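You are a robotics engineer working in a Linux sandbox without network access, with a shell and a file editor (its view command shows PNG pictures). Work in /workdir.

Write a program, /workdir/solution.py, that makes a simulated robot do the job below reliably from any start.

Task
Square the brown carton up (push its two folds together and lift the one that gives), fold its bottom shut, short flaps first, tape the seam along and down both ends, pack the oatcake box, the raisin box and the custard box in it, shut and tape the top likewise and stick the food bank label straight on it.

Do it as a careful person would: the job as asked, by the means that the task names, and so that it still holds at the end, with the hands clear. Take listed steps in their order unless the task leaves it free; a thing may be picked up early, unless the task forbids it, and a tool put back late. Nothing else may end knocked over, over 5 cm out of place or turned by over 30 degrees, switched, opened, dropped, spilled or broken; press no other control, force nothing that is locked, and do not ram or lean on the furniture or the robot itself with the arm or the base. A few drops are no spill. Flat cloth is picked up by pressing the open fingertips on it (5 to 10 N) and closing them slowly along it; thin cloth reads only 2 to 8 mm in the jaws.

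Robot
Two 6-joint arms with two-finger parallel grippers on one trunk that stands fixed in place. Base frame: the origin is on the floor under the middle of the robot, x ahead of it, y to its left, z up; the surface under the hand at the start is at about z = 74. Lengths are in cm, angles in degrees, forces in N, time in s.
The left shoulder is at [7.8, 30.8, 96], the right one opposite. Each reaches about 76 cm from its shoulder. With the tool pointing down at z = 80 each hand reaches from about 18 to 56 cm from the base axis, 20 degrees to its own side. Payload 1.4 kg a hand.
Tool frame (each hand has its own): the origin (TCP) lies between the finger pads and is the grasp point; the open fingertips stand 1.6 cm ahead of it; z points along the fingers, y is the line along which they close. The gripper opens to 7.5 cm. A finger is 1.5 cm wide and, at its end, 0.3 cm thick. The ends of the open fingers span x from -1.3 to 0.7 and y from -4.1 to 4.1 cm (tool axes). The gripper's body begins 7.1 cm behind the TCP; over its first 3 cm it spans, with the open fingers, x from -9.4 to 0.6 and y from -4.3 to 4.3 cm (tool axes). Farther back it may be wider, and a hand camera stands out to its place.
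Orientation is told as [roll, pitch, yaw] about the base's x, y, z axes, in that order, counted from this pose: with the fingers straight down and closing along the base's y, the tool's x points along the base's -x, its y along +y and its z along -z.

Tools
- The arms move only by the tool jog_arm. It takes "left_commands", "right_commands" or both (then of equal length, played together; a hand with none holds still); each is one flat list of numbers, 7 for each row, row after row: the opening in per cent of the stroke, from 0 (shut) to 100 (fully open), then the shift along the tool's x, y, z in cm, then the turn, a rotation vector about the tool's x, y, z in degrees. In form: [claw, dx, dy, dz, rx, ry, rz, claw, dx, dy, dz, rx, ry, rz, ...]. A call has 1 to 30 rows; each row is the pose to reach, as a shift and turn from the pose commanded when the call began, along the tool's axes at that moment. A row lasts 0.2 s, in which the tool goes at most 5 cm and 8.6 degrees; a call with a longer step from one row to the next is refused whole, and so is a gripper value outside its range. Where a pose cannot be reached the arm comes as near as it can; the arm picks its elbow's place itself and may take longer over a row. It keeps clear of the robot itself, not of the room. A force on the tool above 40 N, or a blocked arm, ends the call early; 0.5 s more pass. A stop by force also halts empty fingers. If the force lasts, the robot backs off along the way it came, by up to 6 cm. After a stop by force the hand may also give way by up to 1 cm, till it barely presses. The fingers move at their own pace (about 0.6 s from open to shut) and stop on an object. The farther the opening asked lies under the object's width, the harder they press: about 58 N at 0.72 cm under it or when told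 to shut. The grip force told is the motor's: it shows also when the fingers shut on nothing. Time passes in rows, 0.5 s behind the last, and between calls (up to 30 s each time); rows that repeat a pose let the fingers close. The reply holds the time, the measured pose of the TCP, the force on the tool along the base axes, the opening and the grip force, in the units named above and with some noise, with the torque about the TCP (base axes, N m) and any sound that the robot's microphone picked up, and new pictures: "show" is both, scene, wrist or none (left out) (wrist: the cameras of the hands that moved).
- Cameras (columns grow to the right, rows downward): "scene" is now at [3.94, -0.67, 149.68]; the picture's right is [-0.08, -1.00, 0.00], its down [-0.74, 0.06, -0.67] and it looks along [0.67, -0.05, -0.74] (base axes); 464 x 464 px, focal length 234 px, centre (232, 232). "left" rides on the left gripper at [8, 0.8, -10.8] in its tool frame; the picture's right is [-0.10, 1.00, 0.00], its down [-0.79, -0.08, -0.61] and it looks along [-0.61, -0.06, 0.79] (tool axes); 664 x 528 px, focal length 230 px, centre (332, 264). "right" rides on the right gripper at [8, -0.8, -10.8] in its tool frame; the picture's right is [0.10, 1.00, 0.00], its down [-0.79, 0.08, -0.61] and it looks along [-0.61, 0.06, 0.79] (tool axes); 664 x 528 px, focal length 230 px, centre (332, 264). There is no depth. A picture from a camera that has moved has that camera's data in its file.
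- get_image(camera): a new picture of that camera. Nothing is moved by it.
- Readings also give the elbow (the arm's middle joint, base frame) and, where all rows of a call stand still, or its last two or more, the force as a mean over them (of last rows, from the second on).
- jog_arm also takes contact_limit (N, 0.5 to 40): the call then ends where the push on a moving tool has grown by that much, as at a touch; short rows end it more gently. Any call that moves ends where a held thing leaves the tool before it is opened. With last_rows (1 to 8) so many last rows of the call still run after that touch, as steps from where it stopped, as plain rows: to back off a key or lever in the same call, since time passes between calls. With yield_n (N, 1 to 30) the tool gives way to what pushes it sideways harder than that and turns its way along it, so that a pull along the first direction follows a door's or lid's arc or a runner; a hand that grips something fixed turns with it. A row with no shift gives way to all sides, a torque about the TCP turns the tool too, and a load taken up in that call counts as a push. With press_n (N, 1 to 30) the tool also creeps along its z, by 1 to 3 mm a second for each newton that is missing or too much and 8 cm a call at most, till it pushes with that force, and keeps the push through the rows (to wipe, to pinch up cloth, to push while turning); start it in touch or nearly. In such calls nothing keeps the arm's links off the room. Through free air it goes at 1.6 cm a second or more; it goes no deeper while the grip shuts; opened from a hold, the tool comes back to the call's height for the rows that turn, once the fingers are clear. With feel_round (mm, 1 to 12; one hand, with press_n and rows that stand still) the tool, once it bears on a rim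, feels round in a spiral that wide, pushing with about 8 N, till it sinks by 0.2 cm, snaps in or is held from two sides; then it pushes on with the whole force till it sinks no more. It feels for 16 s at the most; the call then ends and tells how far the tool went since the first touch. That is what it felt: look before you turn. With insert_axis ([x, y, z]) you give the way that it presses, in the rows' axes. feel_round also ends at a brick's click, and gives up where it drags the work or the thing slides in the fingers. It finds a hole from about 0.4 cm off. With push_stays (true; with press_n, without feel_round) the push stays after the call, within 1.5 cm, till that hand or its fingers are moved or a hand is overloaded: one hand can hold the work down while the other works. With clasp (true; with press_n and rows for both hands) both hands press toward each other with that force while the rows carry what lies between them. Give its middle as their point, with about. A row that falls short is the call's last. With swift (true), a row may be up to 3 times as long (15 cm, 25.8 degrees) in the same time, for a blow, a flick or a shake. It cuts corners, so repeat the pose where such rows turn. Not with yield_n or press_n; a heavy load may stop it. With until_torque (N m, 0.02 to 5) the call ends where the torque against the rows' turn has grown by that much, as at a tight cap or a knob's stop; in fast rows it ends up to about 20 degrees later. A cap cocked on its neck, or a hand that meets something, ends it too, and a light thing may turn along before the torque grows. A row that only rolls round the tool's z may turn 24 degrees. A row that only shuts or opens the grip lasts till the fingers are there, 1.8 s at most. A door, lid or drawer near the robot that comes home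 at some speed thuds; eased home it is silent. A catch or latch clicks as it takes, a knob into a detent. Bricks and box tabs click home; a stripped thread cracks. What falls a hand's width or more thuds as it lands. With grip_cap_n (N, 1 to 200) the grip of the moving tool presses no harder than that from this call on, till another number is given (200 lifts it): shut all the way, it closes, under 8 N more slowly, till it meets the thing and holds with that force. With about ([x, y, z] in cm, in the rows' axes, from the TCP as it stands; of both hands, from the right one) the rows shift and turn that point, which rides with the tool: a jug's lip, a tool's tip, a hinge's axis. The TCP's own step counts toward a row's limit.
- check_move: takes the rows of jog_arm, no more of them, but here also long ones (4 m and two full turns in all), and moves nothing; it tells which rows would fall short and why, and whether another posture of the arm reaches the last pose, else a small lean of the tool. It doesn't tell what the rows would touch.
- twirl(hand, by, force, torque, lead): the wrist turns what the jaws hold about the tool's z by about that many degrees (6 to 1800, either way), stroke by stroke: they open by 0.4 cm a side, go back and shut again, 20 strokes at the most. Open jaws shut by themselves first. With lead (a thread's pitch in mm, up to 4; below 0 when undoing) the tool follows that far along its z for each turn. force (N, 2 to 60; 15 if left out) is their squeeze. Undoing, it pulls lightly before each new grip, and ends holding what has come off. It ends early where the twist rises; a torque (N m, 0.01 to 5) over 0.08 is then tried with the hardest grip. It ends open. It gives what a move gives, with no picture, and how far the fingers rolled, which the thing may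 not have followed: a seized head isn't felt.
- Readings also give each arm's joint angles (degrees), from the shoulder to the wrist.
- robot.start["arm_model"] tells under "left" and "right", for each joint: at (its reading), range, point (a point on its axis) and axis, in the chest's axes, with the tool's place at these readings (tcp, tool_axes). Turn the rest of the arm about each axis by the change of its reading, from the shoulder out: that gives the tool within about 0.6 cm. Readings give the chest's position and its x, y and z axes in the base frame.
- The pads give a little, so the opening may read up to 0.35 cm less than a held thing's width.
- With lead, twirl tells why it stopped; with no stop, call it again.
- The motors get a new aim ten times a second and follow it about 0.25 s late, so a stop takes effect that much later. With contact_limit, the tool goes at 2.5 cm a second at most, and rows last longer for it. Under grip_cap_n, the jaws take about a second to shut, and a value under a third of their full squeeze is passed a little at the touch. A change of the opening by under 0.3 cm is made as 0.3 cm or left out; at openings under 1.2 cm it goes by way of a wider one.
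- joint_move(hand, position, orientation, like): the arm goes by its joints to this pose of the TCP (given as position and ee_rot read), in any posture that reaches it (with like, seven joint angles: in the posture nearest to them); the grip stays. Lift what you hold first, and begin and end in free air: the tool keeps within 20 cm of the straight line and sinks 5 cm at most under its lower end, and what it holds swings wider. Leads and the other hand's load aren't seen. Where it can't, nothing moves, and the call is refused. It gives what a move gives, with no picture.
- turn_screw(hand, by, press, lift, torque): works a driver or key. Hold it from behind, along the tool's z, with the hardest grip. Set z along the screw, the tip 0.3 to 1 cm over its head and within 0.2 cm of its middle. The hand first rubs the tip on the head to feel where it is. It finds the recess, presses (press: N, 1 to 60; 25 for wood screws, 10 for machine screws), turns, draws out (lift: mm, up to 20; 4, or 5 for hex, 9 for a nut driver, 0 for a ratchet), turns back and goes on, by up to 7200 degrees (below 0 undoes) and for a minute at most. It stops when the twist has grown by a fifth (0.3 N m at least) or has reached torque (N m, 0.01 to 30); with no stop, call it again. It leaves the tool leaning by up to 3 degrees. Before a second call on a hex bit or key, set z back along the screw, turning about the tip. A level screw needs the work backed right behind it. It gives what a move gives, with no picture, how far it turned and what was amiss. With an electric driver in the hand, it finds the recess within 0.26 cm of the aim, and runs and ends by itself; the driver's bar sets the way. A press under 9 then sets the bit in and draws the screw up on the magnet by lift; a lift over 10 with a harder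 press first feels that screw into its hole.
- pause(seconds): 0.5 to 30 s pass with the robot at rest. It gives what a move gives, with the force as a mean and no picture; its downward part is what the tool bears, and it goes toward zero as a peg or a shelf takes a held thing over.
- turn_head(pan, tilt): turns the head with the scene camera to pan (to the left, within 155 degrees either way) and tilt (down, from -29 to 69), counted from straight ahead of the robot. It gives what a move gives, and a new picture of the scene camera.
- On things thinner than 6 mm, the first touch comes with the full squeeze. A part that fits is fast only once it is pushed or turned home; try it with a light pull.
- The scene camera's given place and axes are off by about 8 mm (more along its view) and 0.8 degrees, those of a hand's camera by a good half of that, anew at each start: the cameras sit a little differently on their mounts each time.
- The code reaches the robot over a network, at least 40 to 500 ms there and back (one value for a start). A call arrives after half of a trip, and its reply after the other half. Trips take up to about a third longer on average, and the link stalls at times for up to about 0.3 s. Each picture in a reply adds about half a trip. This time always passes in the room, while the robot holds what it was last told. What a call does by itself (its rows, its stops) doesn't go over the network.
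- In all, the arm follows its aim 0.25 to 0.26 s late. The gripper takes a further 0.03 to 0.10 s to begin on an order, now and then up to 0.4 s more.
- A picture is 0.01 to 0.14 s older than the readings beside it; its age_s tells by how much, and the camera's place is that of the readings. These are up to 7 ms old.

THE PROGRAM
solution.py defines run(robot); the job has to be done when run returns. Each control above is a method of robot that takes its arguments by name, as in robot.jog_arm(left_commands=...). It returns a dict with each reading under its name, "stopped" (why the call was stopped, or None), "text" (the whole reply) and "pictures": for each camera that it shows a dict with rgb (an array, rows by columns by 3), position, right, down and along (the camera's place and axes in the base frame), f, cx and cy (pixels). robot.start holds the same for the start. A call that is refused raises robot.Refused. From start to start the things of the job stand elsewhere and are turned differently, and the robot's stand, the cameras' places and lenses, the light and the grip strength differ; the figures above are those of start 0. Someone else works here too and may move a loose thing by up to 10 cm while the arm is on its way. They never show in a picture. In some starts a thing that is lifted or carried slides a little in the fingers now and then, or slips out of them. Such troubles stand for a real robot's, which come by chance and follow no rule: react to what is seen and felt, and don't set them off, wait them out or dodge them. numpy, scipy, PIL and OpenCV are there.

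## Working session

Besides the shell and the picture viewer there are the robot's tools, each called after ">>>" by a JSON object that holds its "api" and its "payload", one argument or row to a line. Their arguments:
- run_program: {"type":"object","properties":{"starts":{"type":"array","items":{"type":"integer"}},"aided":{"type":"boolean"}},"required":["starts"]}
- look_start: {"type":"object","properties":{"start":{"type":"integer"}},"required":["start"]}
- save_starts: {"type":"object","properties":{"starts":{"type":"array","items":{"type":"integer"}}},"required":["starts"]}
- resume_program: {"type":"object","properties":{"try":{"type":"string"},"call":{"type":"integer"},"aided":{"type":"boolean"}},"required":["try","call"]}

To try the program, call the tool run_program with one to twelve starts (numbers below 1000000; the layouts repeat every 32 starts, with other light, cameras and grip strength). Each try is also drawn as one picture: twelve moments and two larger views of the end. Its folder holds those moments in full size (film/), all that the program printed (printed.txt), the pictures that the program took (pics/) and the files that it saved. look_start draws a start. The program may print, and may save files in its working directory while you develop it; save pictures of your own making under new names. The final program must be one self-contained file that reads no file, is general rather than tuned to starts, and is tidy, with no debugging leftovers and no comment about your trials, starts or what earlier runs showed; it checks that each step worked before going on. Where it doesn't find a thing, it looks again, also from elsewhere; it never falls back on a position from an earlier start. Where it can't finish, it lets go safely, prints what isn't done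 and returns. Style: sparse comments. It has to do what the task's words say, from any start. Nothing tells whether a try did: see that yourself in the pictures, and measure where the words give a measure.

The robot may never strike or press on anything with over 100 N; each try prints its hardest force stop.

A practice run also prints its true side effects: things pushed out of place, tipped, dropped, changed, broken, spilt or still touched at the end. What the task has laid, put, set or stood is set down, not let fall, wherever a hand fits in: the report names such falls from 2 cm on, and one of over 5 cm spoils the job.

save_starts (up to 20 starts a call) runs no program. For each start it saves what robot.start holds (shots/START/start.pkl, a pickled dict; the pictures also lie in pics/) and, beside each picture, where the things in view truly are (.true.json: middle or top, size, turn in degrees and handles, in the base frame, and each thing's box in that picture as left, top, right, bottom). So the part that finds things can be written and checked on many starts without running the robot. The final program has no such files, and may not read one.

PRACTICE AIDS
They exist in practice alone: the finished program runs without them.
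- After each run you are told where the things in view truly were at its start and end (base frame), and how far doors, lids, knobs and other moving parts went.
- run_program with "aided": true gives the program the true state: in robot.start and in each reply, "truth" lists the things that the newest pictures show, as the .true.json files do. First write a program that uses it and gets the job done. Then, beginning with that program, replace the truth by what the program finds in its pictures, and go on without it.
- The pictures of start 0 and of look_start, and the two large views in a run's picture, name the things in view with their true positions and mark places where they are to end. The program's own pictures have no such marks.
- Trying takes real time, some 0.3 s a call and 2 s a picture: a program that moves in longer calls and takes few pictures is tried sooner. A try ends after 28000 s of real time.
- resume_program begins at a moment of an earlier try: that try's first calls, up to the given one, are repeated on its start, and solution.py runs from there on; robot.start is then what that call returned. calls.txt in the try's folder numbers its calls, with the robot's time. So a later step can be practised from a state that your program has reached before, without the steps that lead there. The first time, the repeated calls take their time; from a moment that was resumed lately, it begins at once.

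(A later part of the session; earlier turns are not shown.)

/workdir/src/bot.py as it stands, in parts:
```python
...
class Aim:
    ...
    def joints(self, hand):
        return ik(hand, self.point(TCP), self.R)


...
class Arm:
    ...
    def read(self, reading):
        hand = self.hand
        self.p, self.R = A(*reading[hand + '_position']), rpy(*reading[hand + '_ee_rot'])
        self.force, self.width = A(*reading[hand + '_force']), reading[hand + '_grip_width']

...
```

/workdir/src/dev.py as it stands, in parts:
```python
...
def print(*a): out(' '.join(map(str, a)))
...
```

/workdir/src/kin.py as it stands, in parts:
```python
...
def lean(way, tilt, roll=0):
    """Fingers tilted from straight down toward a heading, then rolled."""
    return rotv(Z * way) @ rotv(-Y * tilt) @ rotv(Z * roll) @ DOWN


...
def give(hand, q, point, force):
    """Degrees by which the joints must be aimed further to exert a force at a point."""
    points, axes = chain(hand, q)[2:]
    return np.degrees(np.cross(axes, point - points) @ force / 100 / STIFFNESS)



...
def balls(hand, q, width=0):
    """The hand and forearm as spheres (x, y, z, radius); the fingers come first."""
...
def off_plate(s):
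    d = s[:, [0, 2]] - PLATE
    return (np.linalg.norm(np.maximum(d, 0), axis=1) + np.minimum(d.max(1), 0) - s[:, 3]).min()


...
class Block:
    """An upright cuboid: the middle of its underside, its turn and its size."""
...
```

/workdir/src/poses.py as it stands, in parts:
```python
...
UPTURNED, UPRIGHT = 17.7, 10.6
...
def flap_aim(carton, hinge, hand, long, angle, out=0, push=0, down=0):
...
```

```bash
cd /workdir && sed -n 308,472p src/job.py
```

```text
    def pin(self, flat):
        """Gets the left fingertip onto the lower layer; returns the table's height as the right one reads it."""
        over = raise_aim(flat, 0, 0, 2.5)
        self.travel(pin_aim(flat, -1.6, 5), over.but(Z * 8))
        self.confirm_carton()
        self.go(pin_aim(flat, -1.6, -0.8), over.but(-Z * 0.6), step=1.2)
        z, floor = (self.arm[h].point()[2] - TABLE for h in HANDS)
        self.go(pin_aim(flat, -1.6, z, (0, 0, -11)))
        bare, x = self.left.point()[2], 1.0
        for up in (0.6, 0.85, 0.4):
            self.go([pin_aim(flat, x - 2.5, z + up + 0.4), pin_aim(flat, x - 1.8, z + up)], step=0.6)
            self.steady('left', within=0.12)
            self.go(pin_aim(flat, x, z + up), step=0.5)
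            self.go(pin_aim(flat, x, z + 0.35, (0, 0, -11)))
            note(self, 'pin', round(self.left.point()[2] - bare, 2))
            if 0.12 < self.left.point()[2] - bare < 0.55:
                self.go(pin_aim(flat, x, z + 0.35, (3, 0, -22)))
                return floor
            self.go(pin_aim(flat, x, z + 1.2))
            x += 0.5
        raise Trouble('found no hold on the lower layer')

    def see_fold(self):
        """The carton's outline when flat, and how far its wall stands up, with the hands on it."""
        carton, self.form = self.likeliest(self.look(), (FLAT_FORM, TUBE_FORM)) or (None, self.form)
        if carton is None:
            raise Trouble('lost sight of the carton')
        self.things['carton'] = carton
        note(self, 'carton')
        return unfolded(carton, self.form)

    def square_up(self):
        flat, angle = unfolded(self.find_carton(FLAT_FORM, TUBE_FORM), self.form)
        if angle > 85:
            return
        if self.form is FLAT_FORM:
            self.lay_out()
            flat = self.things['carton']
        floor = self.pin(flat)
        flat, angle = self.see_fold()
        self.go(right=[raise_aim(flat, floor + 0.3, angle, out) for out in (2, -1)], step=0.6)
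        self.go(right=[raise_aim(flat, floor, max(a, angle), 0, 6) for a in (0, 3, 10, 20, 30, 45, 60)], step=1.2)
        bend = 132
        for _ in range(3):
            self.go(right=[raise_aim(flat, floor, a, 0, 4) for a in np.linspace(75, bend, 6)], step=1.2)
            note(self, 'bent', bend)
            self.wait(8)
            self.go(right=[raise_aim(flat, floor, a, 1) for a in (bend - 10, 112, 100)] + [raise_aim(flat, floor, 88, 5)], step=1.5)
            angle = self.see_fold()[1]
            if not 55 < angle < 88:
                break
            bend = min(bend + (91 - angle) * 1.5, 152)
        self.go(self.left.aim.but(f=(0, 0, 0)))
        self.go(self.left.aim.but(flat.W @ A(-2.5, 1, 2)), self.right.aim.but((0, -3, 3)), step=1)
        self.go(self.left.aim.but(flat.W @ A(0, 5, 5)))
        if unfolded(self.find_carton(FLAT_FORM, TUBE_FORM), self.form)[1] < 84:
            raise Trouble('the carton is not square')

    def tip_up(self, lying, spot):
        """Takes the lying carton by its upper near flap, draws it upright and carries it to the spot."""
        near = Block(lying.at(spot.foot[0] - lying.at(lying.size[0] / 2 + WIDE)[0]), lying.yaw, lying.size)
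        goal = Block(spot.at(-lying.size[0] / 2 - WIDE), spot.yaw, lying.size)
        self.travel(right=upend_aim(lying, 0, 50, -3, grip=100).but((0, -3, 2)))
        self.confirm_carton()
        self.go(right=[upend_aim(lying, 0, 45, -2.5, 0, 100), upend_aim(lying, 0, up=0, grip=100)], step=2)
        self.go(right=[upend_aim(lying, 0, up=0, grip=45), upend_aim(lying, 10, grip=32), upend_aim(lying, 20, grip=20)], step=1.5)
        self.go(right=upend_aim(lying, 20), hold=4, grip_cap_n=20)
        note(self, 'pinched', self.right.width)
        if not 0.1 < self.right.width < 1:
            raise Trouble('missed the flap')
        self.go(right=[upend_aim(blend(lying, near, min((a - 20) / 40, 1)), a, up=a / 55) for a in range(27, 91, 9)], step=2, turn=3)
        note(self, 'stood')
        self.go(right=[upend_aim(near, 90, up=2.6), upend_aim(goal, 90, up=2.6)], step=1.2, turn=3)
        note(self, 'carried')
        self.go(right=[upend_aim(goal, 90, up=0.3), upend_aim(goal, 90, up=0.3, grip=50)], step=1, hold=2)
        self.go(right=[upend_aim(goal, 90, 70, -2.5, grip=70), upend_aim(goal, 90, 55, -3.5, grip=70).but((-2, -5, 0))], step=1.5)

    def stand_up(self, hinge, form):
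        upright = standing(hinge, 0, 0)
        lying = self.find_carton(form, upright)
        if self.form is form:
            self.tip_up(lying, self.spot)
            self.expect(self.spot, upright)
            self.find_carton(form, upright)
        if self.form is form:
            raise Trouble('the carton did not stand up')
        self.hinge = hinge

    # ------------------------------------------------------------ moving the carton

    def clasp(self, aim):
        """Brings both fingertips onto opposite walls; returns how far out of their aims they bear."""
        self.travel(*(aim(h, 3.5, 0).but(Z * 2.5) for h in HANDS))
        self.confirm_carton()
        self.both(lambda h: aim(h, 1.5, 0), step=2)
        self.steady(*HANDS)
        self.both(lambda h: [aim(h, 0, 0), aim(h, -0.3, 4)], step=0.7)
        out = np.mean([(self.arm[h].point() - aim(h, 0, 0).p) @ (aim(h, 1, 0).p - aim(h, 0, 0).p) for h in HANDS])
        note(self, 'clasp', round(out, 2))
        if abs(out) > 1.2:
            raise Trouble('the fingers did not meet the walls')
        return out

    def swing(self, goal, turn):
        """Holds two opposite walls between shut fingertips, slides the carton and turns it as far as the arms allow."""
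        def aim(h, out, f, t=0, up=0):
            centre = carton.foot + (goal - carton.foot) * t + Z * (self.hinge - 2.8 + up)
            return clasp_aim(centre, way + by * t, reach, h, 40 if carton.size[2] < self.hinge + 6 else 48, out, f, 0.7 * (f > 0))

        carton = self.things['carton']
        pairs = [(90 + wrap(carton.yaw + offset, 180), reach) for offset, reach in ((0, LONG), (90, WIDE))]
        strokes = [(np.clip(way + turn, 45, 135) - way, way, reach) for way, reach in pairs if abs(way - 90) < 53]
        by, way, reach = min(strokes, key=lambda s: abs(turn - s[0]))
        out = self.clasp(aim)
        self.both(lambda h: [aim(h, out, 5.5)] + [aim(h, out, 5.5, t, 0.4) for t in np.linspace(0, 1, 9)] + [aim(h, out, 5.5, 1)], step=1)
        note(self, 'swung')
        self.both(lambda h: [aim(h, out, 0, 1), aim(h, 2, 0, 1), aim(h, 2.5, 0, 1, 3)], step=1)
        self.expect(Block(goal, carton.yaw + by, carton.size))

    def position(self, place=None, taped_end=False):
        """Brings the standing carton square onto its place; if asked, with its taped end to the left."""
        for _ in range(7):
            carton, goal = self.find_carton(), (place or self.spot).foot
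            turn, off = -carton.yaw, carton.foot - goal
            if taped_end and self.sight.taped(carton, self.hinge + 0.3, -1) > self.sight.taped(carton, self.hinge + 0.3, 1) + 0.3:
                turn = (turn + 200) % 360 - 20 if abs(turn) < 20 else wrap(turn + 180)
            if abs(turn) < 8 and -1.6 < off[0] < 3 and abs(off[1]) < 3:
                return carton
            self.swing(goal, turn)
        raise Trouble('the carton does not come into place')

    def topple(self):
        """Lets the shut carton down on its far side, pivoting between two fingertips."""
        def aim(h, out, f, angle=0):
            return topple_aim(carton, edge, h, angle, out, f)

        shut = standing(UPTURNED, 90, 90)
        if self.sight.taped(self.find_carton(shut), UPTURNED + 0.3, 1) < 0.3:
            return
        carton, edge = self.position(), self.spot.at(-6)
        out = self.clasp(aim)
        self.both(lambda h: [aim(h, out, 6, a) for a in range(0, 91, 10)], step=1, hold=2)
        note(self, 'toppled')
        self.both(lambda h: [aim(h, out, 0, 90), aim(h, 2, 0, 90), aim(h, 3.5, 0, 90).but(Z * 3)], step=1)
        self.expect(Block(edge + X * LYING[0] / 2, 0, LYING), LYING_FORM)
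        if self.sight.taped(self.find_carton(LYING_FORM), LYING[2], 1) > 0.3:
            raise Trouble('the carton did not tip over')

    # ------------------------------------------------------------ flaps

    def touch_flaps(self, aims, confirm=True):
        """Brings fingertips onto flaps; aims gives their poses by how far off the card they are."""
        self.travel(**aims(3))
        if confirm:
            self.confirm_carton()
        self.go(**aims(1.5))
        self.steady(*aims(0))
        self.go(**aims(0), step=1)

    def crease(self, carton, long, hands, angles):
        """Folds flaps, matching the fingers' push to how far they lag; a hand that presses on the carton braces it."""
        braces = {h: arm.aim for h, arm in self.arm.items() if h not in hands and arm.aim.f.any()}
        push, down = 5.5 if long else 4, dict.fromkeys(hands, 0)
        for angle in angles:
            for _ in range(5):
```

```bash
cd /workdir && cat src/kin.py src/bot.py
```

```text
from itertools import combinations, permutations, product

import cv2
import numpy as np
from scipy.optimize import least_squares
from scipy.spatial.transform import Rotation as Rot

X, Y, Z = np.eye(3)
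DOWN = np.diag([-1.0, 1.0, -1.0])


def A(*v):
    return np.array(v, float)


def norm(v):
    return float(np.linalg.norm(v))


def unit(v):
    return np.asarray(v, float) / norm(v)


def sin(a):
    return np.sin(np.radians(a))


def cos(a):
    return np.cos(np.radians(a))


def wrap(a, period=360):
    return (a + period / 2) % period - period / 2


def heading(v):
    return float(np.degrees(np.arctan2(v[1], v[0])))


def rotv(v):
    return cv2.Rodrigues(np.radians(np.asarray(v, float)))[0]


def logr(R):
    return Rot.from_matrix(R).as_rotvec(degrees=True)


def rpy(r, p, y):
    return rotv(Z * y) @ rotv(Y * p) @ rotv(X * r) @ DOWN


def to_rpy(R):
    return Rot.from_matrix(R @ DOWN).as_euler('xyz', degrees=True)


def frame(z, x):
    z = unit(z)
    x = unit(x - z * np.dot(x, z))
    return np.column_stack([x, np.cross(z, x), z])


def lean(way, tilt, roll=0):
    """Fingers tilted from straight down toward a heading, then rolled."""
    return rotv(Z * way) @ rotv(-Y * tilt) @ rotv(Z * roll) @ DOWN


# ---------------------------------------------------------------- arm model

SIDE = {'left': 1, 'right': -1}
UPPER, FORE, BEND, WRIST, HAND, CRANK = 26.4, 25.22, 13.76, 7.4, 16.55, 4.45
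LIMITS = np.array([[-148, 173], [-88, 118], [16, 175], [-88, 88], [2, 178], [-118, 118]], float)
STIFFNESS = A(80, 80, 80, 10, 10, 10)
FRICTION = A(0.33, 0.52, 0.55, 0.6, 0.52, 0.35)


def ik(hand, p, R):
    """Joint angles for a TCP pose, and their least distance from a limit."""
    s, z = SIDE[hand], R[:, 2]
    w = p - CRANK * R[:, 0] - HAND * z - A(6, 30 * s, 96)
    az = np.arctan2(w[1], w[0])
    e, n = A(np.cos(az), np.sin(az), 0), A(-np.sin(az), np.cos(az), 0)
    side = np.arcsin(np.clip(z @ n, -1, 1))
    pitch = (np.arctan2(z @ e, z[2]) + 0.5) % (2 * np.pi) - 0.5
    r = np.hypot(w[0], w[1]) - 2 - WRIST * np.sin(pitch)
    v = w[2] - WRIST * np.cos(pitch)
    c = (r * r + v * v - UPPER ** 2 - FORE ** 2) / (2 * UPPER * FORE)
    elbow = np.arccos(np.clip(c, -1, 1))
    shoulder = np.arctan2(r, v) - np.arctan2(FORE * np.sin(elbow), UPPER + FORE * np.cos(elbow))
    x0 = np.cos(pitch) * e - np.sin(pitch) * Z
    roll = np.arctan2(R[:, 0] @ np.cross(z, x0), R[:, 0] @ x0)
    q = np.degrees([-s * az, shoulder, elbow, pitch - shoulder - elbow, s * side, -s * roll])
    q += [0, 0, BEND, -BEND, 90, 0]
    return q, min((q - LIMITS[:, 0]).min(), (LIMITS[:, 1] - q).min()) + min(0, (1 - c) * 200)


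def chain(hand, q):
    """TCP pose, and a point and the axis of each joint."""
    s = SIDE[hand]
    e, n = A(cos(q[0]), -s * sin(q[0]), 0), A(s * sin(q[0]), cos(q[0]), 0)
    pitch, side, roll = q[1] + q[2] + q[3], s * (q[4] - 90), -s * q[5]
    p0 = A(6, 30 * s, 96)
    p1 = p0 + 2 * e
    p2 = p1 + UPPER * (sin(q[1]) * e + cos(q[1]) * Z)
    p3 = p2 + FORE * (sin(q[1] + q[2] - BEND) * e + cos(q[1] + q[2] - BEND) * Z)
    d = sin(pitch) * e + cos(pitch) * Z
    p4 = p3 + WRIST * d
    z, x0 = cos(side) * d + sin(side) * n, cos(pitch) * e - sin(pitch) * Z
    x = cos(roll) * x0 + sin(roll) * np.cross(z, x0)
    R = np.column_stack([x, np.cross(z, x), z])
    return p4 + CRANK * x + HAND * z, R, np.array([p0, p1, p2, p3, p4, p4]), np.array([-s * Z, n, n, n, -s * x0, -s * z])


def fk(hand, q):
    return chain(hand, q)[:2]


def give(hand, q, point, force):
    """Degrees by which the joints must be aimed further to exert a force at a point."""
    points, axes = chain(hand, q)[2:]
    return np.degrees(np.cross(axes, point - points) @ force / 100 / STIFFNESS)



# ---------------------------------------------------------------- arm shape

PLATE = A(16, 87)
FINGER = np.array([[-0.3, 0.1, 1.0, 0.6], [-0.6, 0.3, -0.6, 0.9], [-0.6, 0.6, -2.6, 1.2], [-2.6, 0.6, -2.6, 1.1],
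                   [-1, 1, -5, 1.7], [-4.2, 1, -5, 1.7]])
PALM = np.array([[x, y, -7.4, 1.6] for x in (-0.9, -4.4, -7.9) for y in (-2.8, 0, 2.8)]
                + [[-4.4, 0, -11.5, 3], [-4.4, 0, -16.5, 3.2], [1.5, 0, -12.2, 0.9], [5, 0, -12, 0.9], [8.5, 0, -11.6, 1.9]])


def balls(hand, q, width=0):
    """The hand and forearm as spheres (x, y, z, radius); the fingers come first."""
    p, R, joints, axes = chain(hand, q)
    finger = FINGER + [0, width / 2, 0, 0]
    tool = np.vstack([finger, finger * [1, -1, 1, 1], PALM])
    arm = [[*(joints[4] + SIDE[hand] * axes[4] * 6.5), 3.8], [*joints[3], 3.8]]
    arm += [[*(joints[2] + (joints[3] - joints[2]) * t), 3.5] for t in (0, 0.3, 0.55, 0.8)]
    return np.vstack([np.column_stack([p + tool[:, :3] @ R.T, tool[:, 3]]), arm])


def off_plate(s):
    d = s[:, [0, 2]] - PLATE
    return (np.linalg.norm(np.maximum(d, 0), axis=1) + np.minimum(d.max(1), 0) - s[:, 3]).min()


def apart(a, b):
    return (np.linalg.norm(a[:, None, :3] - b[None, :, :3], axis=2) - a[:, None, 3] - b[None, :, 3]).min()


class Block:
    """An upright cuboid: the middle of its underside, its turn and its size."""

    def __init__(self, foot, yaw, size):
        self.foot, self.yaw, self.size, self.W = A(*foot), yaw, A(*size), rotv(Z * yaw)

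    def at(self, x=0, y=0, z=0):
        return self.foot + self.W @ A(x, y, z)

    def corners(self):
        return np.array([self.at(*(self.size * (x, y, z))) for z in (0, 1)
                         for x, y in ((0.5, 0.5), (0.5, -0.5), (-0.5, -0.5), (-0.5, 0.5))])

    def rim(self):
        """Points round the lower edge, as spheres of no size."""
        c = self.corners()[:4] + Z
        points = np.vstack([np.linspace(a, b, int(norm(b - a) / 2) + 2) for a, b in zip(c, np.roll(c, 1, 0))])
        return np.column_stack([points, np.zeros(len(points))])

    def gap(self, s):
        d = np.abs((s[:, :3] - self.at(z=self.size[2] / 2)) @ self.W) - self.size / 2
        return (np.linalg.norm(np.maximum(d, 0), axis=1) + np.minimum(d.max(1), 0) - s[:, 3]).min()

# ---------------------------------------------------------------- motion

HANDS = ('left', 'right')
TCP, TIP = A(0, 0, 0), A(-0.1, 0, 1.6)
CLEAR = 3.0


class Trouble(Exception):
    pass


class Aim:
    """Where the tool point `at` is to be, the tool's axes, the force it exerts and the grip."""

    def __init__(self, p, R, at=TIP, f=(0, 0, 0), grip=None):
        self.p, self.R, self.at, self.f, self.grip = A(*p), R, A(*at), A(*f), grip

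    def point(self, at):
        return self.p + self.R @ (at - self.at)

    def but(self, by=(0, 0, 0), **changes):
        aim = Aim(**{**vars(self), **changes})
        aim.p = aim.p + A(*by)
        return aim

    def joints(self, hand):
        return ik(hand, self.point(TCP), self.R)


REST = {hand: Aim((17, 47 * s, 101), lean(55 * s, 8), TCP) for hand, s in SIDE.items()}


class Arm:
    def __init__(self, hand, reading):
        self.hand, self.load, self.held, self.way_out = hand, None, None, []
        self.grip = 100 if reading[hand + '_grip_width'] > 7 else 0
        self.read(reading)
        self.settle()

    def read(self, reading):
        hand = self.hand
        self.p, self.R = A(*reading[hand + '_position']), rpy(*reading[hand + '_ee_rot'])
        self.force, self.width = A(*reading[hand + '_force']), reading[hand + '_grip_width']

    def settle(self):
        self.sent = self.p, self.R
        self.aim = Aim(self.p, self.R, TCP, grip=self.grip)
        self.q, self.play, self.trim = self.aim.joints(self.hand)[0], np.zeros(6), np.zeros(6)

    def point(self, at=TIP):
        return self.p + self.R @ at

    def command(self, aim):
        """The pose to ask for, so that the soft joints come to rest at the aim."""
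        q = aim.joints(self.hand)[0]
        self.play = np.clip(self.play + (q - self.q) / 0.12, -1, 1)
        self.trim = self.trim * np.exp(-norm(q - self.q) / 40)
        self.q, self.aim, self.grip = q, aim, aim.grip
        ask = q + self.play * FRICTION + self.trim + give(self.hand, q, aim.p, aim.f)
        if self.load:
            ask += give(self.hand, q, aim.point(self.load[1]), self.load[0] * Z)
        return fk(self.hand, np.clip(ask, LIMITS[:, 0] + 0.7, LIMITS[:, 1] - 0.7))


def between(hand, a, b, t, swing):
    f = a.f + (b.f - a.f) * t
    if swing:
        qa, qb = a.joints(hand)[0], b.joints(hand)[0]
        p, R = fk(hand, qa + (qb - qa) * t)
        return Aim(p + R @ b.at, R, b.at, f, b.grip)
    start = a.point(b.at)
    return Aim(start + (b.p - start) * t, a.R @ rotv(logr(a.R.T @ b.R) * t), b.at, f, b.grip)


def span(a, b, step, turn):
    return max(norm(b[0] - a[0]) / step, norm(logr(a[1].T @ b[1])) / turn)


class Body:
    def __init__(self, robot):
        self.robot, self.last = robot, robot.start
        self.arm = {hand: Arm(hand, robot.start) for hand in HANDS}
        self.left, self.right = self.arm['left'], self.arm['right']

    def blocks(self):
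        return [Block((60, 0, 64), 0, (90, 200, 10))]

    def take(self, reply):
        self.last = reply
        for arm in self.arm.values():
            arm.read(reply)
        return reply

    def move(self, left=None, right=None, step=4.0, turn=7.5, hold=0, swing=False, **options):
        """Runs the hands through their aims together; False if the robot stopped short."""
        ways = {h: list(w) if isinstance(w, (list, tuple)) else [w]
                for h, w in zip(HANDS, (left, right)) if w is not None}
        rows = {h: [] for h in ways}
        for k in range(max(map(len, ways.values()))):
            legs, count = {}, 1
            for h, way in ways.items():
                a, b = self.arm[h].aim, way[min(k, len(way) - 1)]
                b = b.but(grip=a.grip) if b.grip is None else b
                poses = [between(h, a, b, t, swing) for t in np.linspace(0, 1, 5 if swing else 2)]
                poses = [(m.point(TCP), m.R) for m in poses]
                length = sum(span(p, q, step, turn) for p, q in zip(poses, poses[1:]))
                legs[h], count = (a, b), max(count, int(np.ceil(max(length, norm(b.f - a.f) / 2.5))))
            for i in range(1, count + 1):
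                for h, (a, b) in legs.items():
                    rows[h].append((*self.arm[h].command(between(h, a, b, i / count, swing)), b.grip))
        return self.play({h: r + r[-1:] * hold for h, r in rows.items()}, **options)

    def play(self, rows, **options):
        queue, at = [], {h: self.arm[h].sent for h in rows}
        for row in zip(*rows.values()):
            row = dict(zip(rows, row))
            count = int(max(span(at[h], row[h], 4.9, 8.4) for h in row)) + 1
            for t in np.arange(1, count + 1) / count:
                queue.append({h: (at[h][0] + (p - at[h][0]) * t, at[h][1] @ rotv(logr(at[h][1].T @ R) * t), grip)
                              for h, (p, R, grip) in row.items()})
            at = row
        for i in range(0, len(queue), 30):
            part, commands = queue[i:i + 30], {}
            for h in rows:
                p, R = self.arm[h].sent
                commands[h + '_commands'] = [float(v) for row in part for v in
                                             (row[h][2], *(R.T @ (row[h][0] - p)), *logr(R.T @ row[h][1]))]
                self.arm[h].sent = part[-1][h][:2]
            try:
                reply = self.take(self.robot.jog_arm(**commands, **options))
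            except self.robot.Refused:
                reply = {'stopped': 'refused'}
            if reply['stopped'] or 'out of reach' in reply['text']:
                for h in HANDS if reply['stopped'] else rows:
                    self.arm[h].settle()
                return False
        return True

    def steady(self, *hands, within=0.15, tries=3):
        """Trims the joints of hands in free air until the readings meet the aims."""
        for _ in range(tries):
            rows = {}
            for h in hands:
                arm = self.arm[h]
                if norm(arm.point(arm.aim.at) - arm.aim.p) > within:
                    error = arm.q - ik(h, arm.p, arm.R)[0]
                    off = np.abs(error) > 0.1
                    arm.trim = arm.trim + np.where(off & (arm.play * error > 0), np.clip(error, -3, 3), 0)
                    arm.play = np.where(off, np.sign(error), arm.play)
                    rows[h] = [(*arm.command(arm.aim), arm.grip)]
            if not rows or not self.play(rows):
                break

    def shape(self, hand, q):
        arm = self.arm[hand]
        s = balls(hand, q, arm.grip * 0.075)
        if arm.held is None:
            return s
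        p, R = fk(hand, q)
        return np.vstack([s, np.column_stack([p + arm.held[:, :3] @ R.T, arm.held[:, 3]])])

    def leeway(self, q, hands):
        s = {h: self.shape(h, q[h]) for h in HANDS}
        moving = np.vstack([s[h] for h in hands])
        return min(apart(*s.values()) - 1, off_plate(moving) + 1, *(b.gap(moving) for b in self.blocks()))

    def routes(self, start, goal):
        def raised(q, by, hands):
            return {h: q[h] + A(0, -by, 0, 0, 0, 0) * (h in hands) for h in HANDS}

        both = [h for h in HANDS if goal[h] is not start[h]]
        rest = {h: REST[h].joints(h)[0] if h in both else start[h] for h in HANDS}
        stops = [[]] + [[{**start, h: goal[h]}] for h in both if len(both) == 2] + [[rest], [rest, {**goal, 'left': rest['left']}]]
        for middle in stops:
            for up, down in ((0, 0), (0, 10), (10, 0), (10, 10), (10, 22), (22, 10), (22, 22), (35, 35)):
                way = [start, *middle, goal]
                path = [start]
                for a, b in zip(way, way[1:]):
                    hands = [h for h in HANDS if a[h] is not b[h]]
                    path += [raised(a, up, hands)] * (up > 0) + [raised(b, down, hands)] * (down > 0) + [b]
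                yield path

    def travel(self, left=None, right=None, **options):
        """Swings the hands to their aims on a way that keeps clear of everything known."""
        aims = {h: aim for h, aim in zip(HANDS, (left, right)) if aim is not None}
        start = {h: self.arm[h].q for h in HANDS}
        goal = {**start, **{h: aim.joints(h)[0] for h, aim in aims.items()}}
        ends = [(q, min(self.leeway(q, aims), CLEAR) - 0.4) for q in (start, goal)]
        best = -np.inf, None
        for path in self.routes(start, goal):
            worst = 0
            for a, b in zip(path, path[1:]):
                count = int(max(np.abs(a[h] - b[h]).max() for h in aims) / 4) + 2
                for t in np.arange(1, count + 1) / count:
                    q = {h: a[h] + (b[h] - a[h]) * t for h in HANDS}
                    need = min(CLEAR, *(gap + 0.04 * max(norm(q[h] - end[h]) for h in aims) for end, gap in ends))
                    worst = min(worst, self.leeway(q, aims) - need)
                    if worst < best[0]:
                        break
            if worst > best[0]:
                best = worst, path
            if worst == 0:
                break
        if best[0] < -2:
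            raise Trouble('no free way for the arms')
        ways = {h: [Aim(*fk(h, q[h]), TCP) for q in best[1][1:-1]] + [aim] for h, aim in aims.items()}
        if not self.move(**ways, swing=True, **options):
            raise Trouble('an arm was stopped on its way')

    def rest(self, *hands):
        away = [h for h in hands or HANDS if norm(self.arm[h].q - REST[h].joints(h)[0]) > 1]
        if away:
            self.travel(**{h: REST[h] for h in away})
```

```bash
cd /workdir && cat src/eyes.py; cat tmp/p4.py; cat tmp/base.py; cat lg.sh; cat ed.py
```

```text
# ---------------------------------------------------------------- vision

PLATE_EDGES = 16.35, -8.2, 44.1, 85
KERNEL = np.ones((5, 5), np.uint8)


class View:
    """A picture with its camera."""

    def __init__(self, picture, mount=(0, 0, 0, 0, 0, 0)):
        self.rgb = np.asarray(picture['rgb'], np.float32)
        R = Rot.from_matrix(np.column_stack([picture[k] for k in ('right', 'down', 'along')])).as_matrix()
        self.R, self.p = R @ rotv(mount[3:]), A(*picture['position']) + R @ A(*mount[:3])
        self.f, self.centre = picture['f'], A(picture['cx'], picture['cy']) - 0.5

    def pixels(self, points):
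        q = (np.asarray(points) - self.p) @ self.R
        return self.centre + self.f * q[..., :2] / np.maximum(q[..., 2:], 0.5)

    def onto(self, pixels, z):
        """Where the rays through these pixels meet a level."""
        d = (np.asarray(pixels) - self.centre) / self.f
        d = np.concatenate([d, np.ones_like(d[..., :1])], -1) @ self.R.T
        return self.p + d * (z - self.p[2]) / np.minimum(d[..., 2:], -0.01)


def sample(image, pixels):
    grid = np.float32(pixels).reshape(len(pixels), -1, 2)
    return cv2.remap(image, grid, None, cv2.INTER_LINEAR, borderMode=cv2.BORDER_REPLICATE).reshape(pixels.shape[:-1] + image.shape[2:])


def grid(xs, ys, z):
    return np.stack(np.meshgrid(xs, ys, [z], indexing='ij'), -1)[:, :, 0]


def find_mount(picture):
    """How the scene camera sits off its given pose, from the edges of the robot's own dark base plate."""
    front, back, side, level = PLATE_EDGES
    edges = [(A(front, y, level), X) for y in np.arange(-38, 39, 1.5)]
    edges += [(A(back, s * y, level), -X) for y in np.arange(14, 39, 1.0) for s in (1, -1)]
    edges += [(A(x, s * side, level), Y * s) for x in np.r_[-6.5:0:0.4, 13.8:15.3:0.3] for s in (1, -1)]
    points, outward = np.array(edges).transpose(1, 0, 2)
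    mount, t = np.zeros(6), np.linspace(-1, 1, 81)
    for reach in (3.5, 1.6, 1.2):
        view = View(picture, mount)
        pixels = view.pixels(points[:, None] + outward[:, None] * t[:, None] * reach)
        grey = sample(view.rgb.mean(2), pixels)
        dark, light = np.median(grey[:, :15], 1), np.percentile(grey[:, -25:], 60, 1)
        k = (grey > (dark + light)[:, None] / 2).argmax(1)
        good = (light > dark * 1.5) & (dark < np.median(dark) * 1.4) & (k > 5)
        found = pixels[np.arange(len(k)), k][good]

        def misfit(m):
            off = ((View(picture, m).onto(found, level) - points[good]) * outward[good]).sum(1)
            return np.r_[off / (1 + np.abs(off) * 4) ** 0.5 / 0.6, m / A(0.5, 0.5, 1.2, 0.6, 0.6, 0.6)]

        mount = least_squares(misfit, mount).x
    return mount


def table_shade(view):
    """The table's own colour as it drifts across the picture, and on the whole."""
    h, w = view.rgb.shape[:2]
    pixels = view.pixels(grid(np.arange(22, 78, 1.5), np.arange(-70, 46, 1.5), TABLE)).reshape(-1, 2)
    pixels = pixels[((pixels > 0) & (pixels < (w - 1, h - 1))).all(1)]
    colour = np.log(sample(cv2.blur(view.rgb, (3, 3)), pixels) + 1)
    low, high = pixels.min(0), pixels.max(0)

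    def terms(p):
        u, v = np.moveaxis((np.clip(p, low, high) - low) / (high - low) - 0.5, -1, 0)
        return np.stack([u * 0 + 1, u, v, u * u, u * v, v * v], -1)

    white = np.median(colour[colour[:, 2] >= np.percentile(colour[:, 2], 60)], 0)
    colour -= white
    k, M = np.zeros((6, 3)), terms(pixels)
    for limit in (0.2, 0.12, 0.07, 0.05):
        off = colour - M @ k
        good = (np.abs(off.mean(1)) < limit * 1.5) & (np.ptp(off, axis=1) < limit * 0.7)
        k = np.linalg.solve(M[good].T @ M[good] + np.diag([0.1, 0.3, 0.3, 0.6, 0.6, 0.6]), M[good].T @ colour[good])
    return np.exp(white + terms(np.stack(np.meshgrid(np.arange(w), np.arange(h)), -1)) @ k), np.exp(white + colour[good].mean(0))


def ramp(v, low, high):
    return np.clip((v - low) / (high - low), 0, 1)


def colours(shade):
    """How much each pixel looks like each of the job's materials, from 0 to 1."""
    r, g, b = np.moveaxis(shade, -1, 0)
    total = r + g + b + 0.25
    red, yellow = (r - g) / total, (g - b) / total
    warm = ramp(red + yellow, 0.02, 0.115) * ramp(yellow - 0.25 * red, -0.01, 0.015)
    raisin = ramp(yellow - red, 0.04, 0.1) * ramp(yellow, 0.04, 0.09)
    return {'oatcake box': ramp(-red - yellow, 0.03, 0.11) * ramp(-yellow, 0.01, 0.04),
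            'raisin box': raisin,
            'custard box': ramp(red, 0.02, 0.07) * ramp(-yellow - 0.1 * red, -0.005, 0.012),
            'red': ramp(red - yellow, 0.07, 0.16) * ramp(yellow + 0.12 * red, -0.005, 0.012),
            'card': warm * (1 - raisin),
            'tape': ramp(red + yellow, 0.165, 0.235) * ramp(yellow, 0.05, 0.08) * (1 - raisin),
            'dark': ramp(total, 3, 1.4) * ramp(red + yellow, 0.04, 0.02),
            'table': ramp(total, 2.5, 2.9) * ramp(np.abs(red) + np.abs(yellow), 0.04, 0.025) * ramp(red, -0.02, -0.008)}


def blobs(mask, join=1):
    """The pixels of each patch in a mask, largest first."""
    solid = np.uint8(mask > 0.5)
    count, labels = cv2.connectedComponents(cv2.dilate(solid, np.ones((join, join), np.uint8)))
    return sorted((np.argwhere((labels == i) & (solid > 0))[:, ::-1] for i in range(1, count)), key=len, reverse=True)


def fingers(shade):
    mask = colours(shade)
    return np.uint8((shade.max(2) < 0.5) & (mask['dark'] > 0.7) & (mask['oatcake box'] < 0.5))


def find_hand_mount(picture, white, arm):
    """How a hand's camera sits off its given place, from the tips of the open fingers."""
    view = View(picture)
    dark = cv2.medianBlur(fingers(cv2.blur(view.rgb, (3, 3)) / np.float32(white)), 5)
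    tips, found = [arm.point(A(0.15, s * 4, 1.6)) for s in (1, -1)], []
    for u, v in np.int32(view.pixels(tips)):
        pixels = max(blobs(dark[v - 22:v + 45, u - 30:u + 30]), key=len, default=np.zeros((1, 2)))
        found.append(pixels[pixels[:, 1] < pixels[:, 1].min() + 3].mean(0) + (u - 30, v - 22))
    fit = least_squares(lambda m: np.r_[(View(picture, (*m, 0, 0, 0)).pixels(tips) - found).ravel(), m * 2], np.zeros(3))
    return np.r_[fit.x * (fit.cost < 25), 0, 0, 0]


def paint(shape, outlines, zoom=1, holes=0):
    """Fills the hulls of some sets of pixels; the last ones may be holes."""
    canvas = np.zeros(shape[:2], np.uint8)
    for i, pixels in enumerate(outlines):
        points = np.int32(np.clip((np.asarray(pixels) + 0.5) * zoom - 0.5, -9e3, 9e3) * 16)
        cv2.fillConvexPoly(canvas, cv2.convexHull(points), int(i < len(outlines) - holes), shift=4)
    return canvas


def match(view, mask, model, starts, steps, seen, holes=0):
    """Moves a model of convex solids until its outline fits a mask; returns its numbers and the share that fits."""
    pixels = np.vstack([view.pixels(solid) for start in starts for solid in model(*start)])
    margin = max(np.ptp(pixels, axis=0).max() * 0.3, 8)
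    low = np.int32(np.clip(pixels.min(0) - margin, 0, A(*mask.shape[::-1]) - 2))
    high = np.int32(np.maximum(pixels.max(0) + margin, low + 2))
    window = np.s_[low[1]:high[1], low[0]:high[0]]
    zoom = int(np.clip(380 / (high - low).max(), 1, 6))
    gain = (2 * mask[window] - 1) * seen[window]
    gain = cv2.resize(cv2.GaussianBlur(np.float32(gain), (0, 0), 0.9), None, fx=zoom, fy=zoom)

    def cover(numbers):
        return paint(gain.shape, [view.pixels(solid) - low for solid in model(*numbers)], zoom, holes)

    def score(numbers):
        canvas = cover(numbers)
        return cv2.mean(gain, canvas)[0] * cv2.countNonZero(canvas)

    def climb(numbers, sizes):
        best = score(numbers)
        for size in sizes:
            for _ in range(12):
                moves = [numbers + s * size * step for step in np.diag(steps) for s in (1, -1)]
                moves += [(a + b) - numbers for a, b in combinations(sorted(moves, key=score)[-3:], 2)]
                top, move = max(((score(m), m) for m in moves), key=lambda m: m[0])
                if top <= best:
                    break
                best, numbers = top, move
        return best, numbers

    rough = sorted((A(*start) for start in starts), key=score)[-3:]
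    numbers = climb(max((climb(start, (1, 0.5)) for start in rough), key=lambda m: m[0])[1], (0.25, 0.12, 0.06))[1]
    inside, patch = cover(numbers) > 0, gain > 0
    return numbers, (inside & patch).sum() / max((inside & (gain < 0) | patch).sum(), 1)


def filled(mask, pixels):
    """A patch with its print and its holes filled in."""
    hull = paint(mask.shape, [pixels])
    return np.maximum(mask * cv2.dilate(hull, np.ones((3, 3), np.uint8)), cv2.erode(hull, np.ones((3, 3), np.uint8)))


def cuboid(size):
    return lambda x, y, yaw: [Block((x, y, TABLE), yaw, size - A(0.5, 0.5, 0)).corners()]


def drum(gun, radius, levels):
    return [gun.at(HUB[0] + radius * cos(a), HUB[1] + radius * sin(a), z) for a in range(0, 360, 30) for z in levels]


def red_parts(x, y, yaw):
    gun = Gun((x, y, TABLE), yaw)
    return [drum(gun, 3.7, [5.6]), Block(gun.at(0.4, 0, 1.6), yaw, (12.4, 2.1, 2.6)).corners()]


def feeder_parts(x, y, yaw):
    """The feeder's body, and the white part of the label on it."""
    label = Block((x, y, TABLE), yaw, LABEL)
    return [Block(label.at(2.6), yaw, FEEDER).corners(), Block(label.at(-1.1, 0, 7.5), yaw, (9.2, 7.6, 0)).corners()]


def tube_parts(x, y, yaw, angle):
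    tube, angle = Block((x, y, TABLE), yaw, TUBE), max(angle, 15)
    return [[tube.at(u, v - up * cos(angle), up * sin(angle) + 0.4 * (up > 0)) for u in (-12.3, 12.3) for v in (-11.1, 11.1) for up in (0, 15.2)]]


class Form:
    """A state of the carton: its size, and a model of its outline with the numbers to try."""

    def __init__(self, size, model=None, turns=range(-90, 90, 15), more=((),)):
        self.size, self.model, self.starts = size, model or cuboid(size), [(yaw, *m) for yaw in turns for m in more]


def standing(hinge, short, long):
    def parts(x, y, yaw):
        body = Block((x, y, TABLE), yaw, (2 * WIDE - 0.1, 2 * LONG - 0.1, hinge + 0.2))
        flaps = [[body.at(s * (WIDE - r * sin(long)), v, hinge + r * cos(long)) for v in (-11, 11) for r in (0, FLAP)] for s in (1, -1)]
        flaps += [[body.at(u, s * (LONG - r * sin(short)), hinge + r * cos(short)) for u in (-7.5, 7.5) for r in (0, 7)] for s in (1, -1)]
        return [body.corners(), *flaps]

    return Form(A(2 * WIDE + 0.4, 2 * LONG + 0.4, hinge + max(FLAP * cos(long), 0.3)), parts)


FLAT_FORM, LYING_FORM = Form(FLAT, cuboid(FLAT - (0.1, 0.4, 0.3))), Form(LYING, turns=range(-45, 46, 15))
TUBE_FORM = Form(TUBE, tube_parts, range(-30, 31, 15), [(a,) for a in (30, 60, 90)])


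def unfolded(carton, form):
    """The outline that a flat or opened carton has when flat, and how far its wall stands up."""
    return (carton, 0) if form is FLAT_FORM else (Block(carton.at(0, -7.6), carton.yaw, FLAT), carton.angle)


class Sight:
    """What one picture shows of the job's things; the finders give None for what they can't make out."""

    def __init__(self, view, white, arms=()):
        self.view, self.shade = view, view.rgb / np.float32(white)
        self.mask = colours(self.shade)
        self.seen = np.ones(view.rgb.shape[:2], np.uint8)
        for *centre, radius in arms:
            depth = (A(*centre) - view.p) @ view.R[:, 2]
            if depth > radius:
                cv2.circle(self.seen, tuple(map(int, view.pixels(A(*centre)))), int(view.f * (radius + 0.7) / depth + 1), 0, -1)

    def area(self, points):
        return paint(self.seen.shape, [self.view.pixels(points)])

    def share(self, kind, points):
        return sample(self.mask[kind], self.view.pixels(np.array(points)))

    def patches(self, kind, region, least, join=0.3, seen=1):
        """Patches of a material within a region, at least so many square cm large."""
        def scale(p):
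            return max((p - self.view.p) @ self.view.R[:, 2], 5) / self.view.f

        found = blobs(self.mask[kind] * self.area(region.corners()) * self.seen * seen, int(join / scale(region.foot)) + 1)
        return [p for p in found if len(p) * scale(self.view.onto(p.mean(0), TABLE + 3)) ** 2 > least]

    def table(self):
        """The table's front and left edge."""
        xs, ys = np.arange(45, 15, -0.25), np.arange(38, 75, 0.25)
        front = cv2.blur(self.share('table', grid(xs, np.arange(-55, 44, 0.25), TABLE)), (48, 3))
        edge = xs[np.argmin(front.max(1) > 0.8)] + 0.6
        side = self.share('table', grid(np.arange(edge + 3, edge + 45), ys, TABLE))
        return edge, ys[np.argmin(side.mean(0) > 0.35)] - 0.3

    def box(self, name, region):
        for pixels in self.patches(name, region, 10, 2)[:2]:
            x, y, _ = self.view.onto(pixels.mean(0), TABLE + 2.5)
            starts = [(x, y, yaw) for yaw in range(0, 180, 15)]
            (x, y, yaw), fit = match(self.view, filled(self.mask[name], pixels), cuboid(BOXES[name]), starts, (0.6, 0.6, 8), self.seen)
            if fit > 0.7:
                return Block((x, y, TABLE), wrap(yaw, 180), BOXES[name])
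        return None

    def gun(self, region):
        patches = self.patches('red', region, 5)[:3]
        places = [self.view.onto(p.mean(0), TABLE + 4.5) for p in patches]
        starts = [(*a[:2], heading(b - a) - 12) for a, b in permutations(places, 2)]
        starts += [(*(a - rotv(Z * yaw) @ X * 6)[:2], yaw) for a in places for yaw in range(-180, 180, 20)]
        if starts:
            mask = self.mask['red'] * cv2.dilate(paint(self.seen.shape, patches), KERNEL)
            (x, y, yaw), fit = match(self.view, mask, red_parts, starts, (1, 1, 5), self.seen)
            if fit > 0.65:
                return Gun((x, y, TABLE), wrap(yaw))
        return None

    def label(self, region):
        """The label on its feeder."""
        seen = self.seen * (self.mask['card'] < 0.5)
        for pixels in self.patches('dark', region, 50, 0.8)[:3]:
            x, y, _ = self.view.onto(pixels.mean(0), TABLE + 4)
            starts = [(x - 2, y, a) for a in range(-60, 61, 15)]
            mask = self.mask['dark'] * cv2.dilate(paint(seen.shape, [pixels]), KERNEL)
            (x, y, yaw), fit = match(self.view, mask, feeder_parts, starts, (1, 1, 8), seen, 1)
            white = self.area(feeder_parts(x, y, yaw)[1])
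            if fit > 0.6 and cv2.mean(seen, white)[0] > 0.7 and cv2.mean(mask, white * seen)[0] < 0.4:
                return Block((x, y, TABLE), yaw, LABEL)
        return None

    def card(self, region, gun, form, guess=None):
        """The carton in a given form, with how well that fits; what the gun's roll covers is left out."""
        seen = self.seen * (1 - self.area(drum(gun, 6.2, (0, 5.8)))) if gun else self.seen
        patches = self.patches('card', region, 60, 0.3, seen)
        if not patches:
            return None
        x, y, _ = guess.foot if guess else self.view.onto(patches[0].mean(0), TABLE + form.size[2] / 2)
        near = self.area(Block((x, y, TABLE), 0, (46, 54, form.size[2])).corners())
        mask = cv2.morphologyEx(self.mask['card'] * near, cv2.MORPH_CLOSE, KERNEL)
        starts = [(x + u, y + v, *start) for start in form.starts for u, v in ((-2, 0), (1, 0), (0, 4), (0, -4))]
        if guess:
            starts = [(*guess.foot[:2], guess.yaw, *start[1:]) for start in form.starts[-1:]]
        numbers = match(self.view, mask, form.model, starts, (1.5, 1.5, 6, 6)[:len(starts[0])], seen)[0]
        outline = paint(seen.shape, [self.view.pixels(part) for part in form.model(*numbers)])
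        patch = np.zeros_like(seen)
        patch[tuple(patches[0].T[::-1])] = 1
        agreed = outline * np.maximum(cv2.dilate(np.uint8(mask > 0.5), KERNEL[:3, :3]), cv2.erode(outline, KERNEL, iterations=2))
        carton = Block((*numbers[:2], TABLE), wrap(numbers[2], 180), form.size)
        carton.angle, carton.fit = numbers[-1], (agreed * seen).sum() / max((np.maximum(patch, outline) * seen).sum(), 1)
        return carton

    def taped(self, carton, height, side):
        """The share of one half of the seam that has tape on both its sides."""
        strip = self.share('tape', [[carton.at(x, side * y, height) for x in (-0.8, 0.8)] for y in np.arange(0.3, 10.6, 0.5)])
        return (strip.min(1) > 0.4).mean()

    def tape_down(self, carton, hinge):
        """How far the tape reaches down the right end wall, seen from the level of its top."""
        wall = self.share('tape', [[carton.at(x, -LONG, hinge + z) for x in np.arange(-6, 6, 0.2)] for z in np.arange(-9.6, 4, 0.2)])
        return (wall.sum(1) * 0.2 > 3).sum() * 0.2 - 0.5

    def roller(self, guess):
        """The middle of the roller, from the strip of tape that runs over it."""
        xs, ys = np.arange(-6, 6, 0.15), np.arange(4.5, -4.5, -0.15)
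        strip = self.share('tape', grid(xs, ys, 1.4) + guess)
        wide = strip.sum(0) * 0.15 > 2.5
        k = np.argmax(wide)
        run = strip[:, k + 3:k + 9].mean(1) if wide.any() and 0 < k < len(ys) - 9 else xs * 0
        if not 3.2 < run.sum() * 0.15 < 6.5:
            return None
        return guess + A(xs @ run / run.sum(), ys[k] - 1.5, 0)
exec(open('/workdir/tmp/base.py').read())
def sl(h,a):
    q,m=a.joints(h); return round(m),round(min(off_plate(balls(h,q,(a.grip or 0)*.075)),off_plate(balls(h,q+give(h,q,a.p,a.f)))),1)
for hinge in (UPRIGHT,UPTURNED):
 for cx in (35,36.5,38,39,42):
  c=Block((cx,-1,74),0,(15.8,22.8,18.1))
  print(hinge,cx,*[f'{m}/{o}' for m,o in [sl('left',flap_aim(c,hinge,'left',True,*k)) for k in ((0,3),(0,0),(20,0,7),(45,0,7),(70,0,7),(90,0,7),(90,0,11))]],'|',*[f'{m}' for m,o in [sl('right',flap_aim(c,hinge,'right',True,*k)) for k in ((0,3),(45,0,7),(90,0,9))]],
   '|',*[sl(h,clasp_aim(c.at(z=hinge-2.8),90,LONG,h,48,1))[0] for h in HANDS])
from tmp.gk import truth
import sys
exec(''.join(open(f'/workdir/src/{f}.py').read() for f in ['kin','bot','poses','eyes']))
np.set_printoptions(precision=1, suppress=True, linewidth=200)
import json,glob,pickle,os
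from PIL import Image
def pic(run,name):
    f=sorted(glob.glob(f'/workdir/runs/{run}*/pics/{name}*.png'))[0] if not str(run).startswith('shots') else f'/workdir/{run}/pics/000_{name}.png'
    d=json.load(open(f[:-4]+'.json')); d['rgb']=np.array(Image.open(f).convert('RGB')); return d
def save(ims,cols=2,f='/workdir/tmp/m.png'):
    ims=[np.uint8(np.clip(i if i.ndim==3 else np.dstack([i*255]*3),0,255)) for i in ims]
    h=max(i.shape[0] for i in ims); w=max(i.shape[1] for i in ims); M=np.zeros((h*((len(ims)+cols-1)//cols),w*cols,3),np.uint8)
    for k,i in enumerate(ims): M[k//cols*h:k//cols*h+i.shape[0],k%cols*w:k%cols*w+i.shape[1]]=i
    Image.fromarray(M).save(f)
# lg.sh run start pattern [n] [width]
grep -E "$3" /workdir/runs/$1_start$2/full.txt | cut -c1-${5:-150} | tail -${4:-30}
class F:
    def __init__(s,n): s.p=f'/workdir/src/{n}.py'; s.t=open(s.p).read()
    def r(s,a,b):
        assert s.t.count(a)==1,(s.t.count(a),a); s.t=s.t.replace(a,b); return s.w()
    def span(s,a,z,b):
        i=s.t.index(a); j=s.t.index(z,i+1); s.t=s.t[:i]+b+s.t[j:]; return s.w()
    def w(s): open(s.p,'w').write(s.t); return s
```

```bash
cd /workdir && cat > tmp/p5.py <<'E'
exec(open('/workdir/tmp/base.py').read())
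def sl(h,a):
    q,m=a.joints(h); return f'{round(m)}/{round(min(off_plate(balls(h,q,(a.grip or 0)*.075)),off_plate(balls(h,q+give(h,q,a.p,a.f)))),1)}'
for hinge in (UPRIGHT,UPTURNED):
 for cx in (35,37,39,42):
  c=Block((cx,-1,74),0,(15.8,22.8,18.1))
  for tilt in (60,54,48,42,36,30):
    o=[]
    for k in ((0,3),(0,0),(20,0,7),(45,0,7),(70,0,8),(90,0,11)):
        a=flap_aim(c,hinge,'left',True,*k); a.R=lean(0,tilt); o.append(sl('left',a))
    print(hinge,cx,tilt,*o)
E
python3 tmp/p5.py
```

```text
10.6 35 60 29/0.9 31/0.9 32/0.4 34/-1.5 35/-2.3 36/-3.7
10.6 35 54 35/2.5 37/2.5 38/2.0 40/0.1 41/-2.1 41/-3.6
10.6 35 48 42/4.1 43/4.1 45/3.5 46/1.8 47/-0.8 47/-3.1
10.6 35 42 45/5.8 49/5.8 51/5.0 52/3.4 53/0.9 53/-1.4
10.6 35 36 42/7.3 45/7.3 47/6.5 51/4.9 57/2.6 59/0.2
10.6 35 30 39/8.2 41/8.8 42/7.9 46/6.5 51/4.3 55/1.8
10.6 37 60 30/0.9 32/0.9 34/0.5 36/-0.3 37/-0.4 37/-1.9
10.6 37 54 36/2.5 38/2.5 40/2.1 42/0.8 43/-0.2 43/-1.8
10.6 37 48 43/4.1 45/4.1 46/3.7 47/2.3 48/0.4 49/-1.5
10.6 37 42 47/5.8 51/5.8 52/5.3 53/4.0 54/1.8 54/-0.8
10.6 37 36 44/7.3 46/7.3 48/6.8 52/5.6 58/3.5 60/0.8
10.6 37 30 40/8.8 42/8.8 43/8.3 47/7.2 51/5.2 55/2.6
10.6 39 60 31/0.9 34/0.9 36/0.9 38/1.7 39/1.5 39/-0.1
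10.6 39 54 38/2.5 40/2.5 41/2.5 43/2.3 44/1.7 45/0.0
10.6 39 48 44/4.1 46/4.1 47/4.1 49/3.6 50/2.2 50/0.4
10.6 39 42 50/5.8 52/5.8 53/5.7 54/5.1 55/3.3 55/1.0
10.6 39 36 46/7.3 48/7.3 50/7.4 53/6.7 58/4.9 61/2.3
10.6 39 30 41/8.8 43/8.9 44/9.0 47/8.4 51/6.5 55/4.0
10.6 42 60 34/0.9 37/1.5 38/3.0 41/4.6 42/4.4 42/2.6
10.6 42 54 40/2.5 42/3.0 44/4.0 46/5.1 47/4.5 47/2.7
10.6 42 48 46/4.1 48/4.5 49/5.4 51/6.1 52/5.0 52/3.1
10.6 42 42 52/5.8 54/6.2 55/6.9 56/7.3 57/6.0 57/3.8
10.6 42 36 48/7.3 50/7.8 51/8.5 54/8.8 58/7.3 62/4.9
10.6 42 30 43/8.9 44/9.5 44/10.1 47/10.4 51/8.9 54/6.4
17.7 35 60 29/8.0 31/8.0 32/7.3 34/5.4 35/2.7 36/0.1
17.7 35 54 34/9.6 37/9.6 38/8.9 40/7.1 41/4.4 41/2.0
17.7 35 48 31/11.2 37/11.2 40/10.5 46/8.7 47/6.1 47/3.8
17.7 35 42 28/12.9 33/12.9 36/12.0 41/10.3 47/7.8 51/5.5
17.7 35 36 26/13.0 29/14.4 31/13.4 36/11.8 41/9.4 46/7.1
17.7 35 30 23/13.1 25/15.0 26/14.8 30/13.3 36/11.0 40/8.7
17.7 37 60 30/8.0 32/8.0 34/7.4 36/5.6 37/2.9 37/-0.0
17.7 37 54 36/9.6 38/9.6 40/9.0 42/7.2 43/4.6 43/1.8
17.7 37 48 35/11.2 40/11.2 43/10.6 47/8.9 48/6.3 49/3.7
17.7 37 42 31/12.9 35/12.9 38/12.1 43/10.5 48/8.1 53/5.5
17.7 37 36 28/14.2 31/14.4 33/13.6 37/12.2 42/9.8 46/7.3
17.7 37 30 24/14.3 26/15.9 27/15.0 31/13.7 36/11.5 40/9.0
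17.7 39 60 31/8.0 34/8.0 36/7.7 38/6.2 39/3.7 39/0.7
17.7 39 54 38/9.6 40/9.6 41/9.3 43/7.8 44/5.3 45/2.3
17.7 39 48 38/11.2 43/11.2 46/10.9 49/9.4 50/7.0 50/4.1
17.7 39 42 34/12.9 37/12.9 40/12.5 44/11.1 50/8.7 54/5.9
17.7 39 36 30/14.4 32/14.4 34/14.1 38/12.8 43/10.5 47/7.8
17.7 39 30 25/15.7 27/15.9 28/15.6 31/14.4 36/12.2 40/9.7
17.7 42 60 34/8.0 37/8.2 38/8.6 41/7.8 42/5.8 42/3.1
17.7 42 54 40/9.6 42/9.8 44/10.1 46/9.2 47/7.0 47/4.0
17.7 42 48 43/11.2 47/11.4 49/11.8 51/10.8 52/8.5 52/5.5
17.7 42 42 37/12.9 40/13.1 42/13.4 46/12.5 51/10.2 55/7.3
17.7 42 36 32/14.4 34/14.7 35/15.0 38/14.1 43/12.0 47/9.2
17.7 42 30 27/15.9 28/16.3 28/16.7 31/15.8 36/13.7 40/11.1
```

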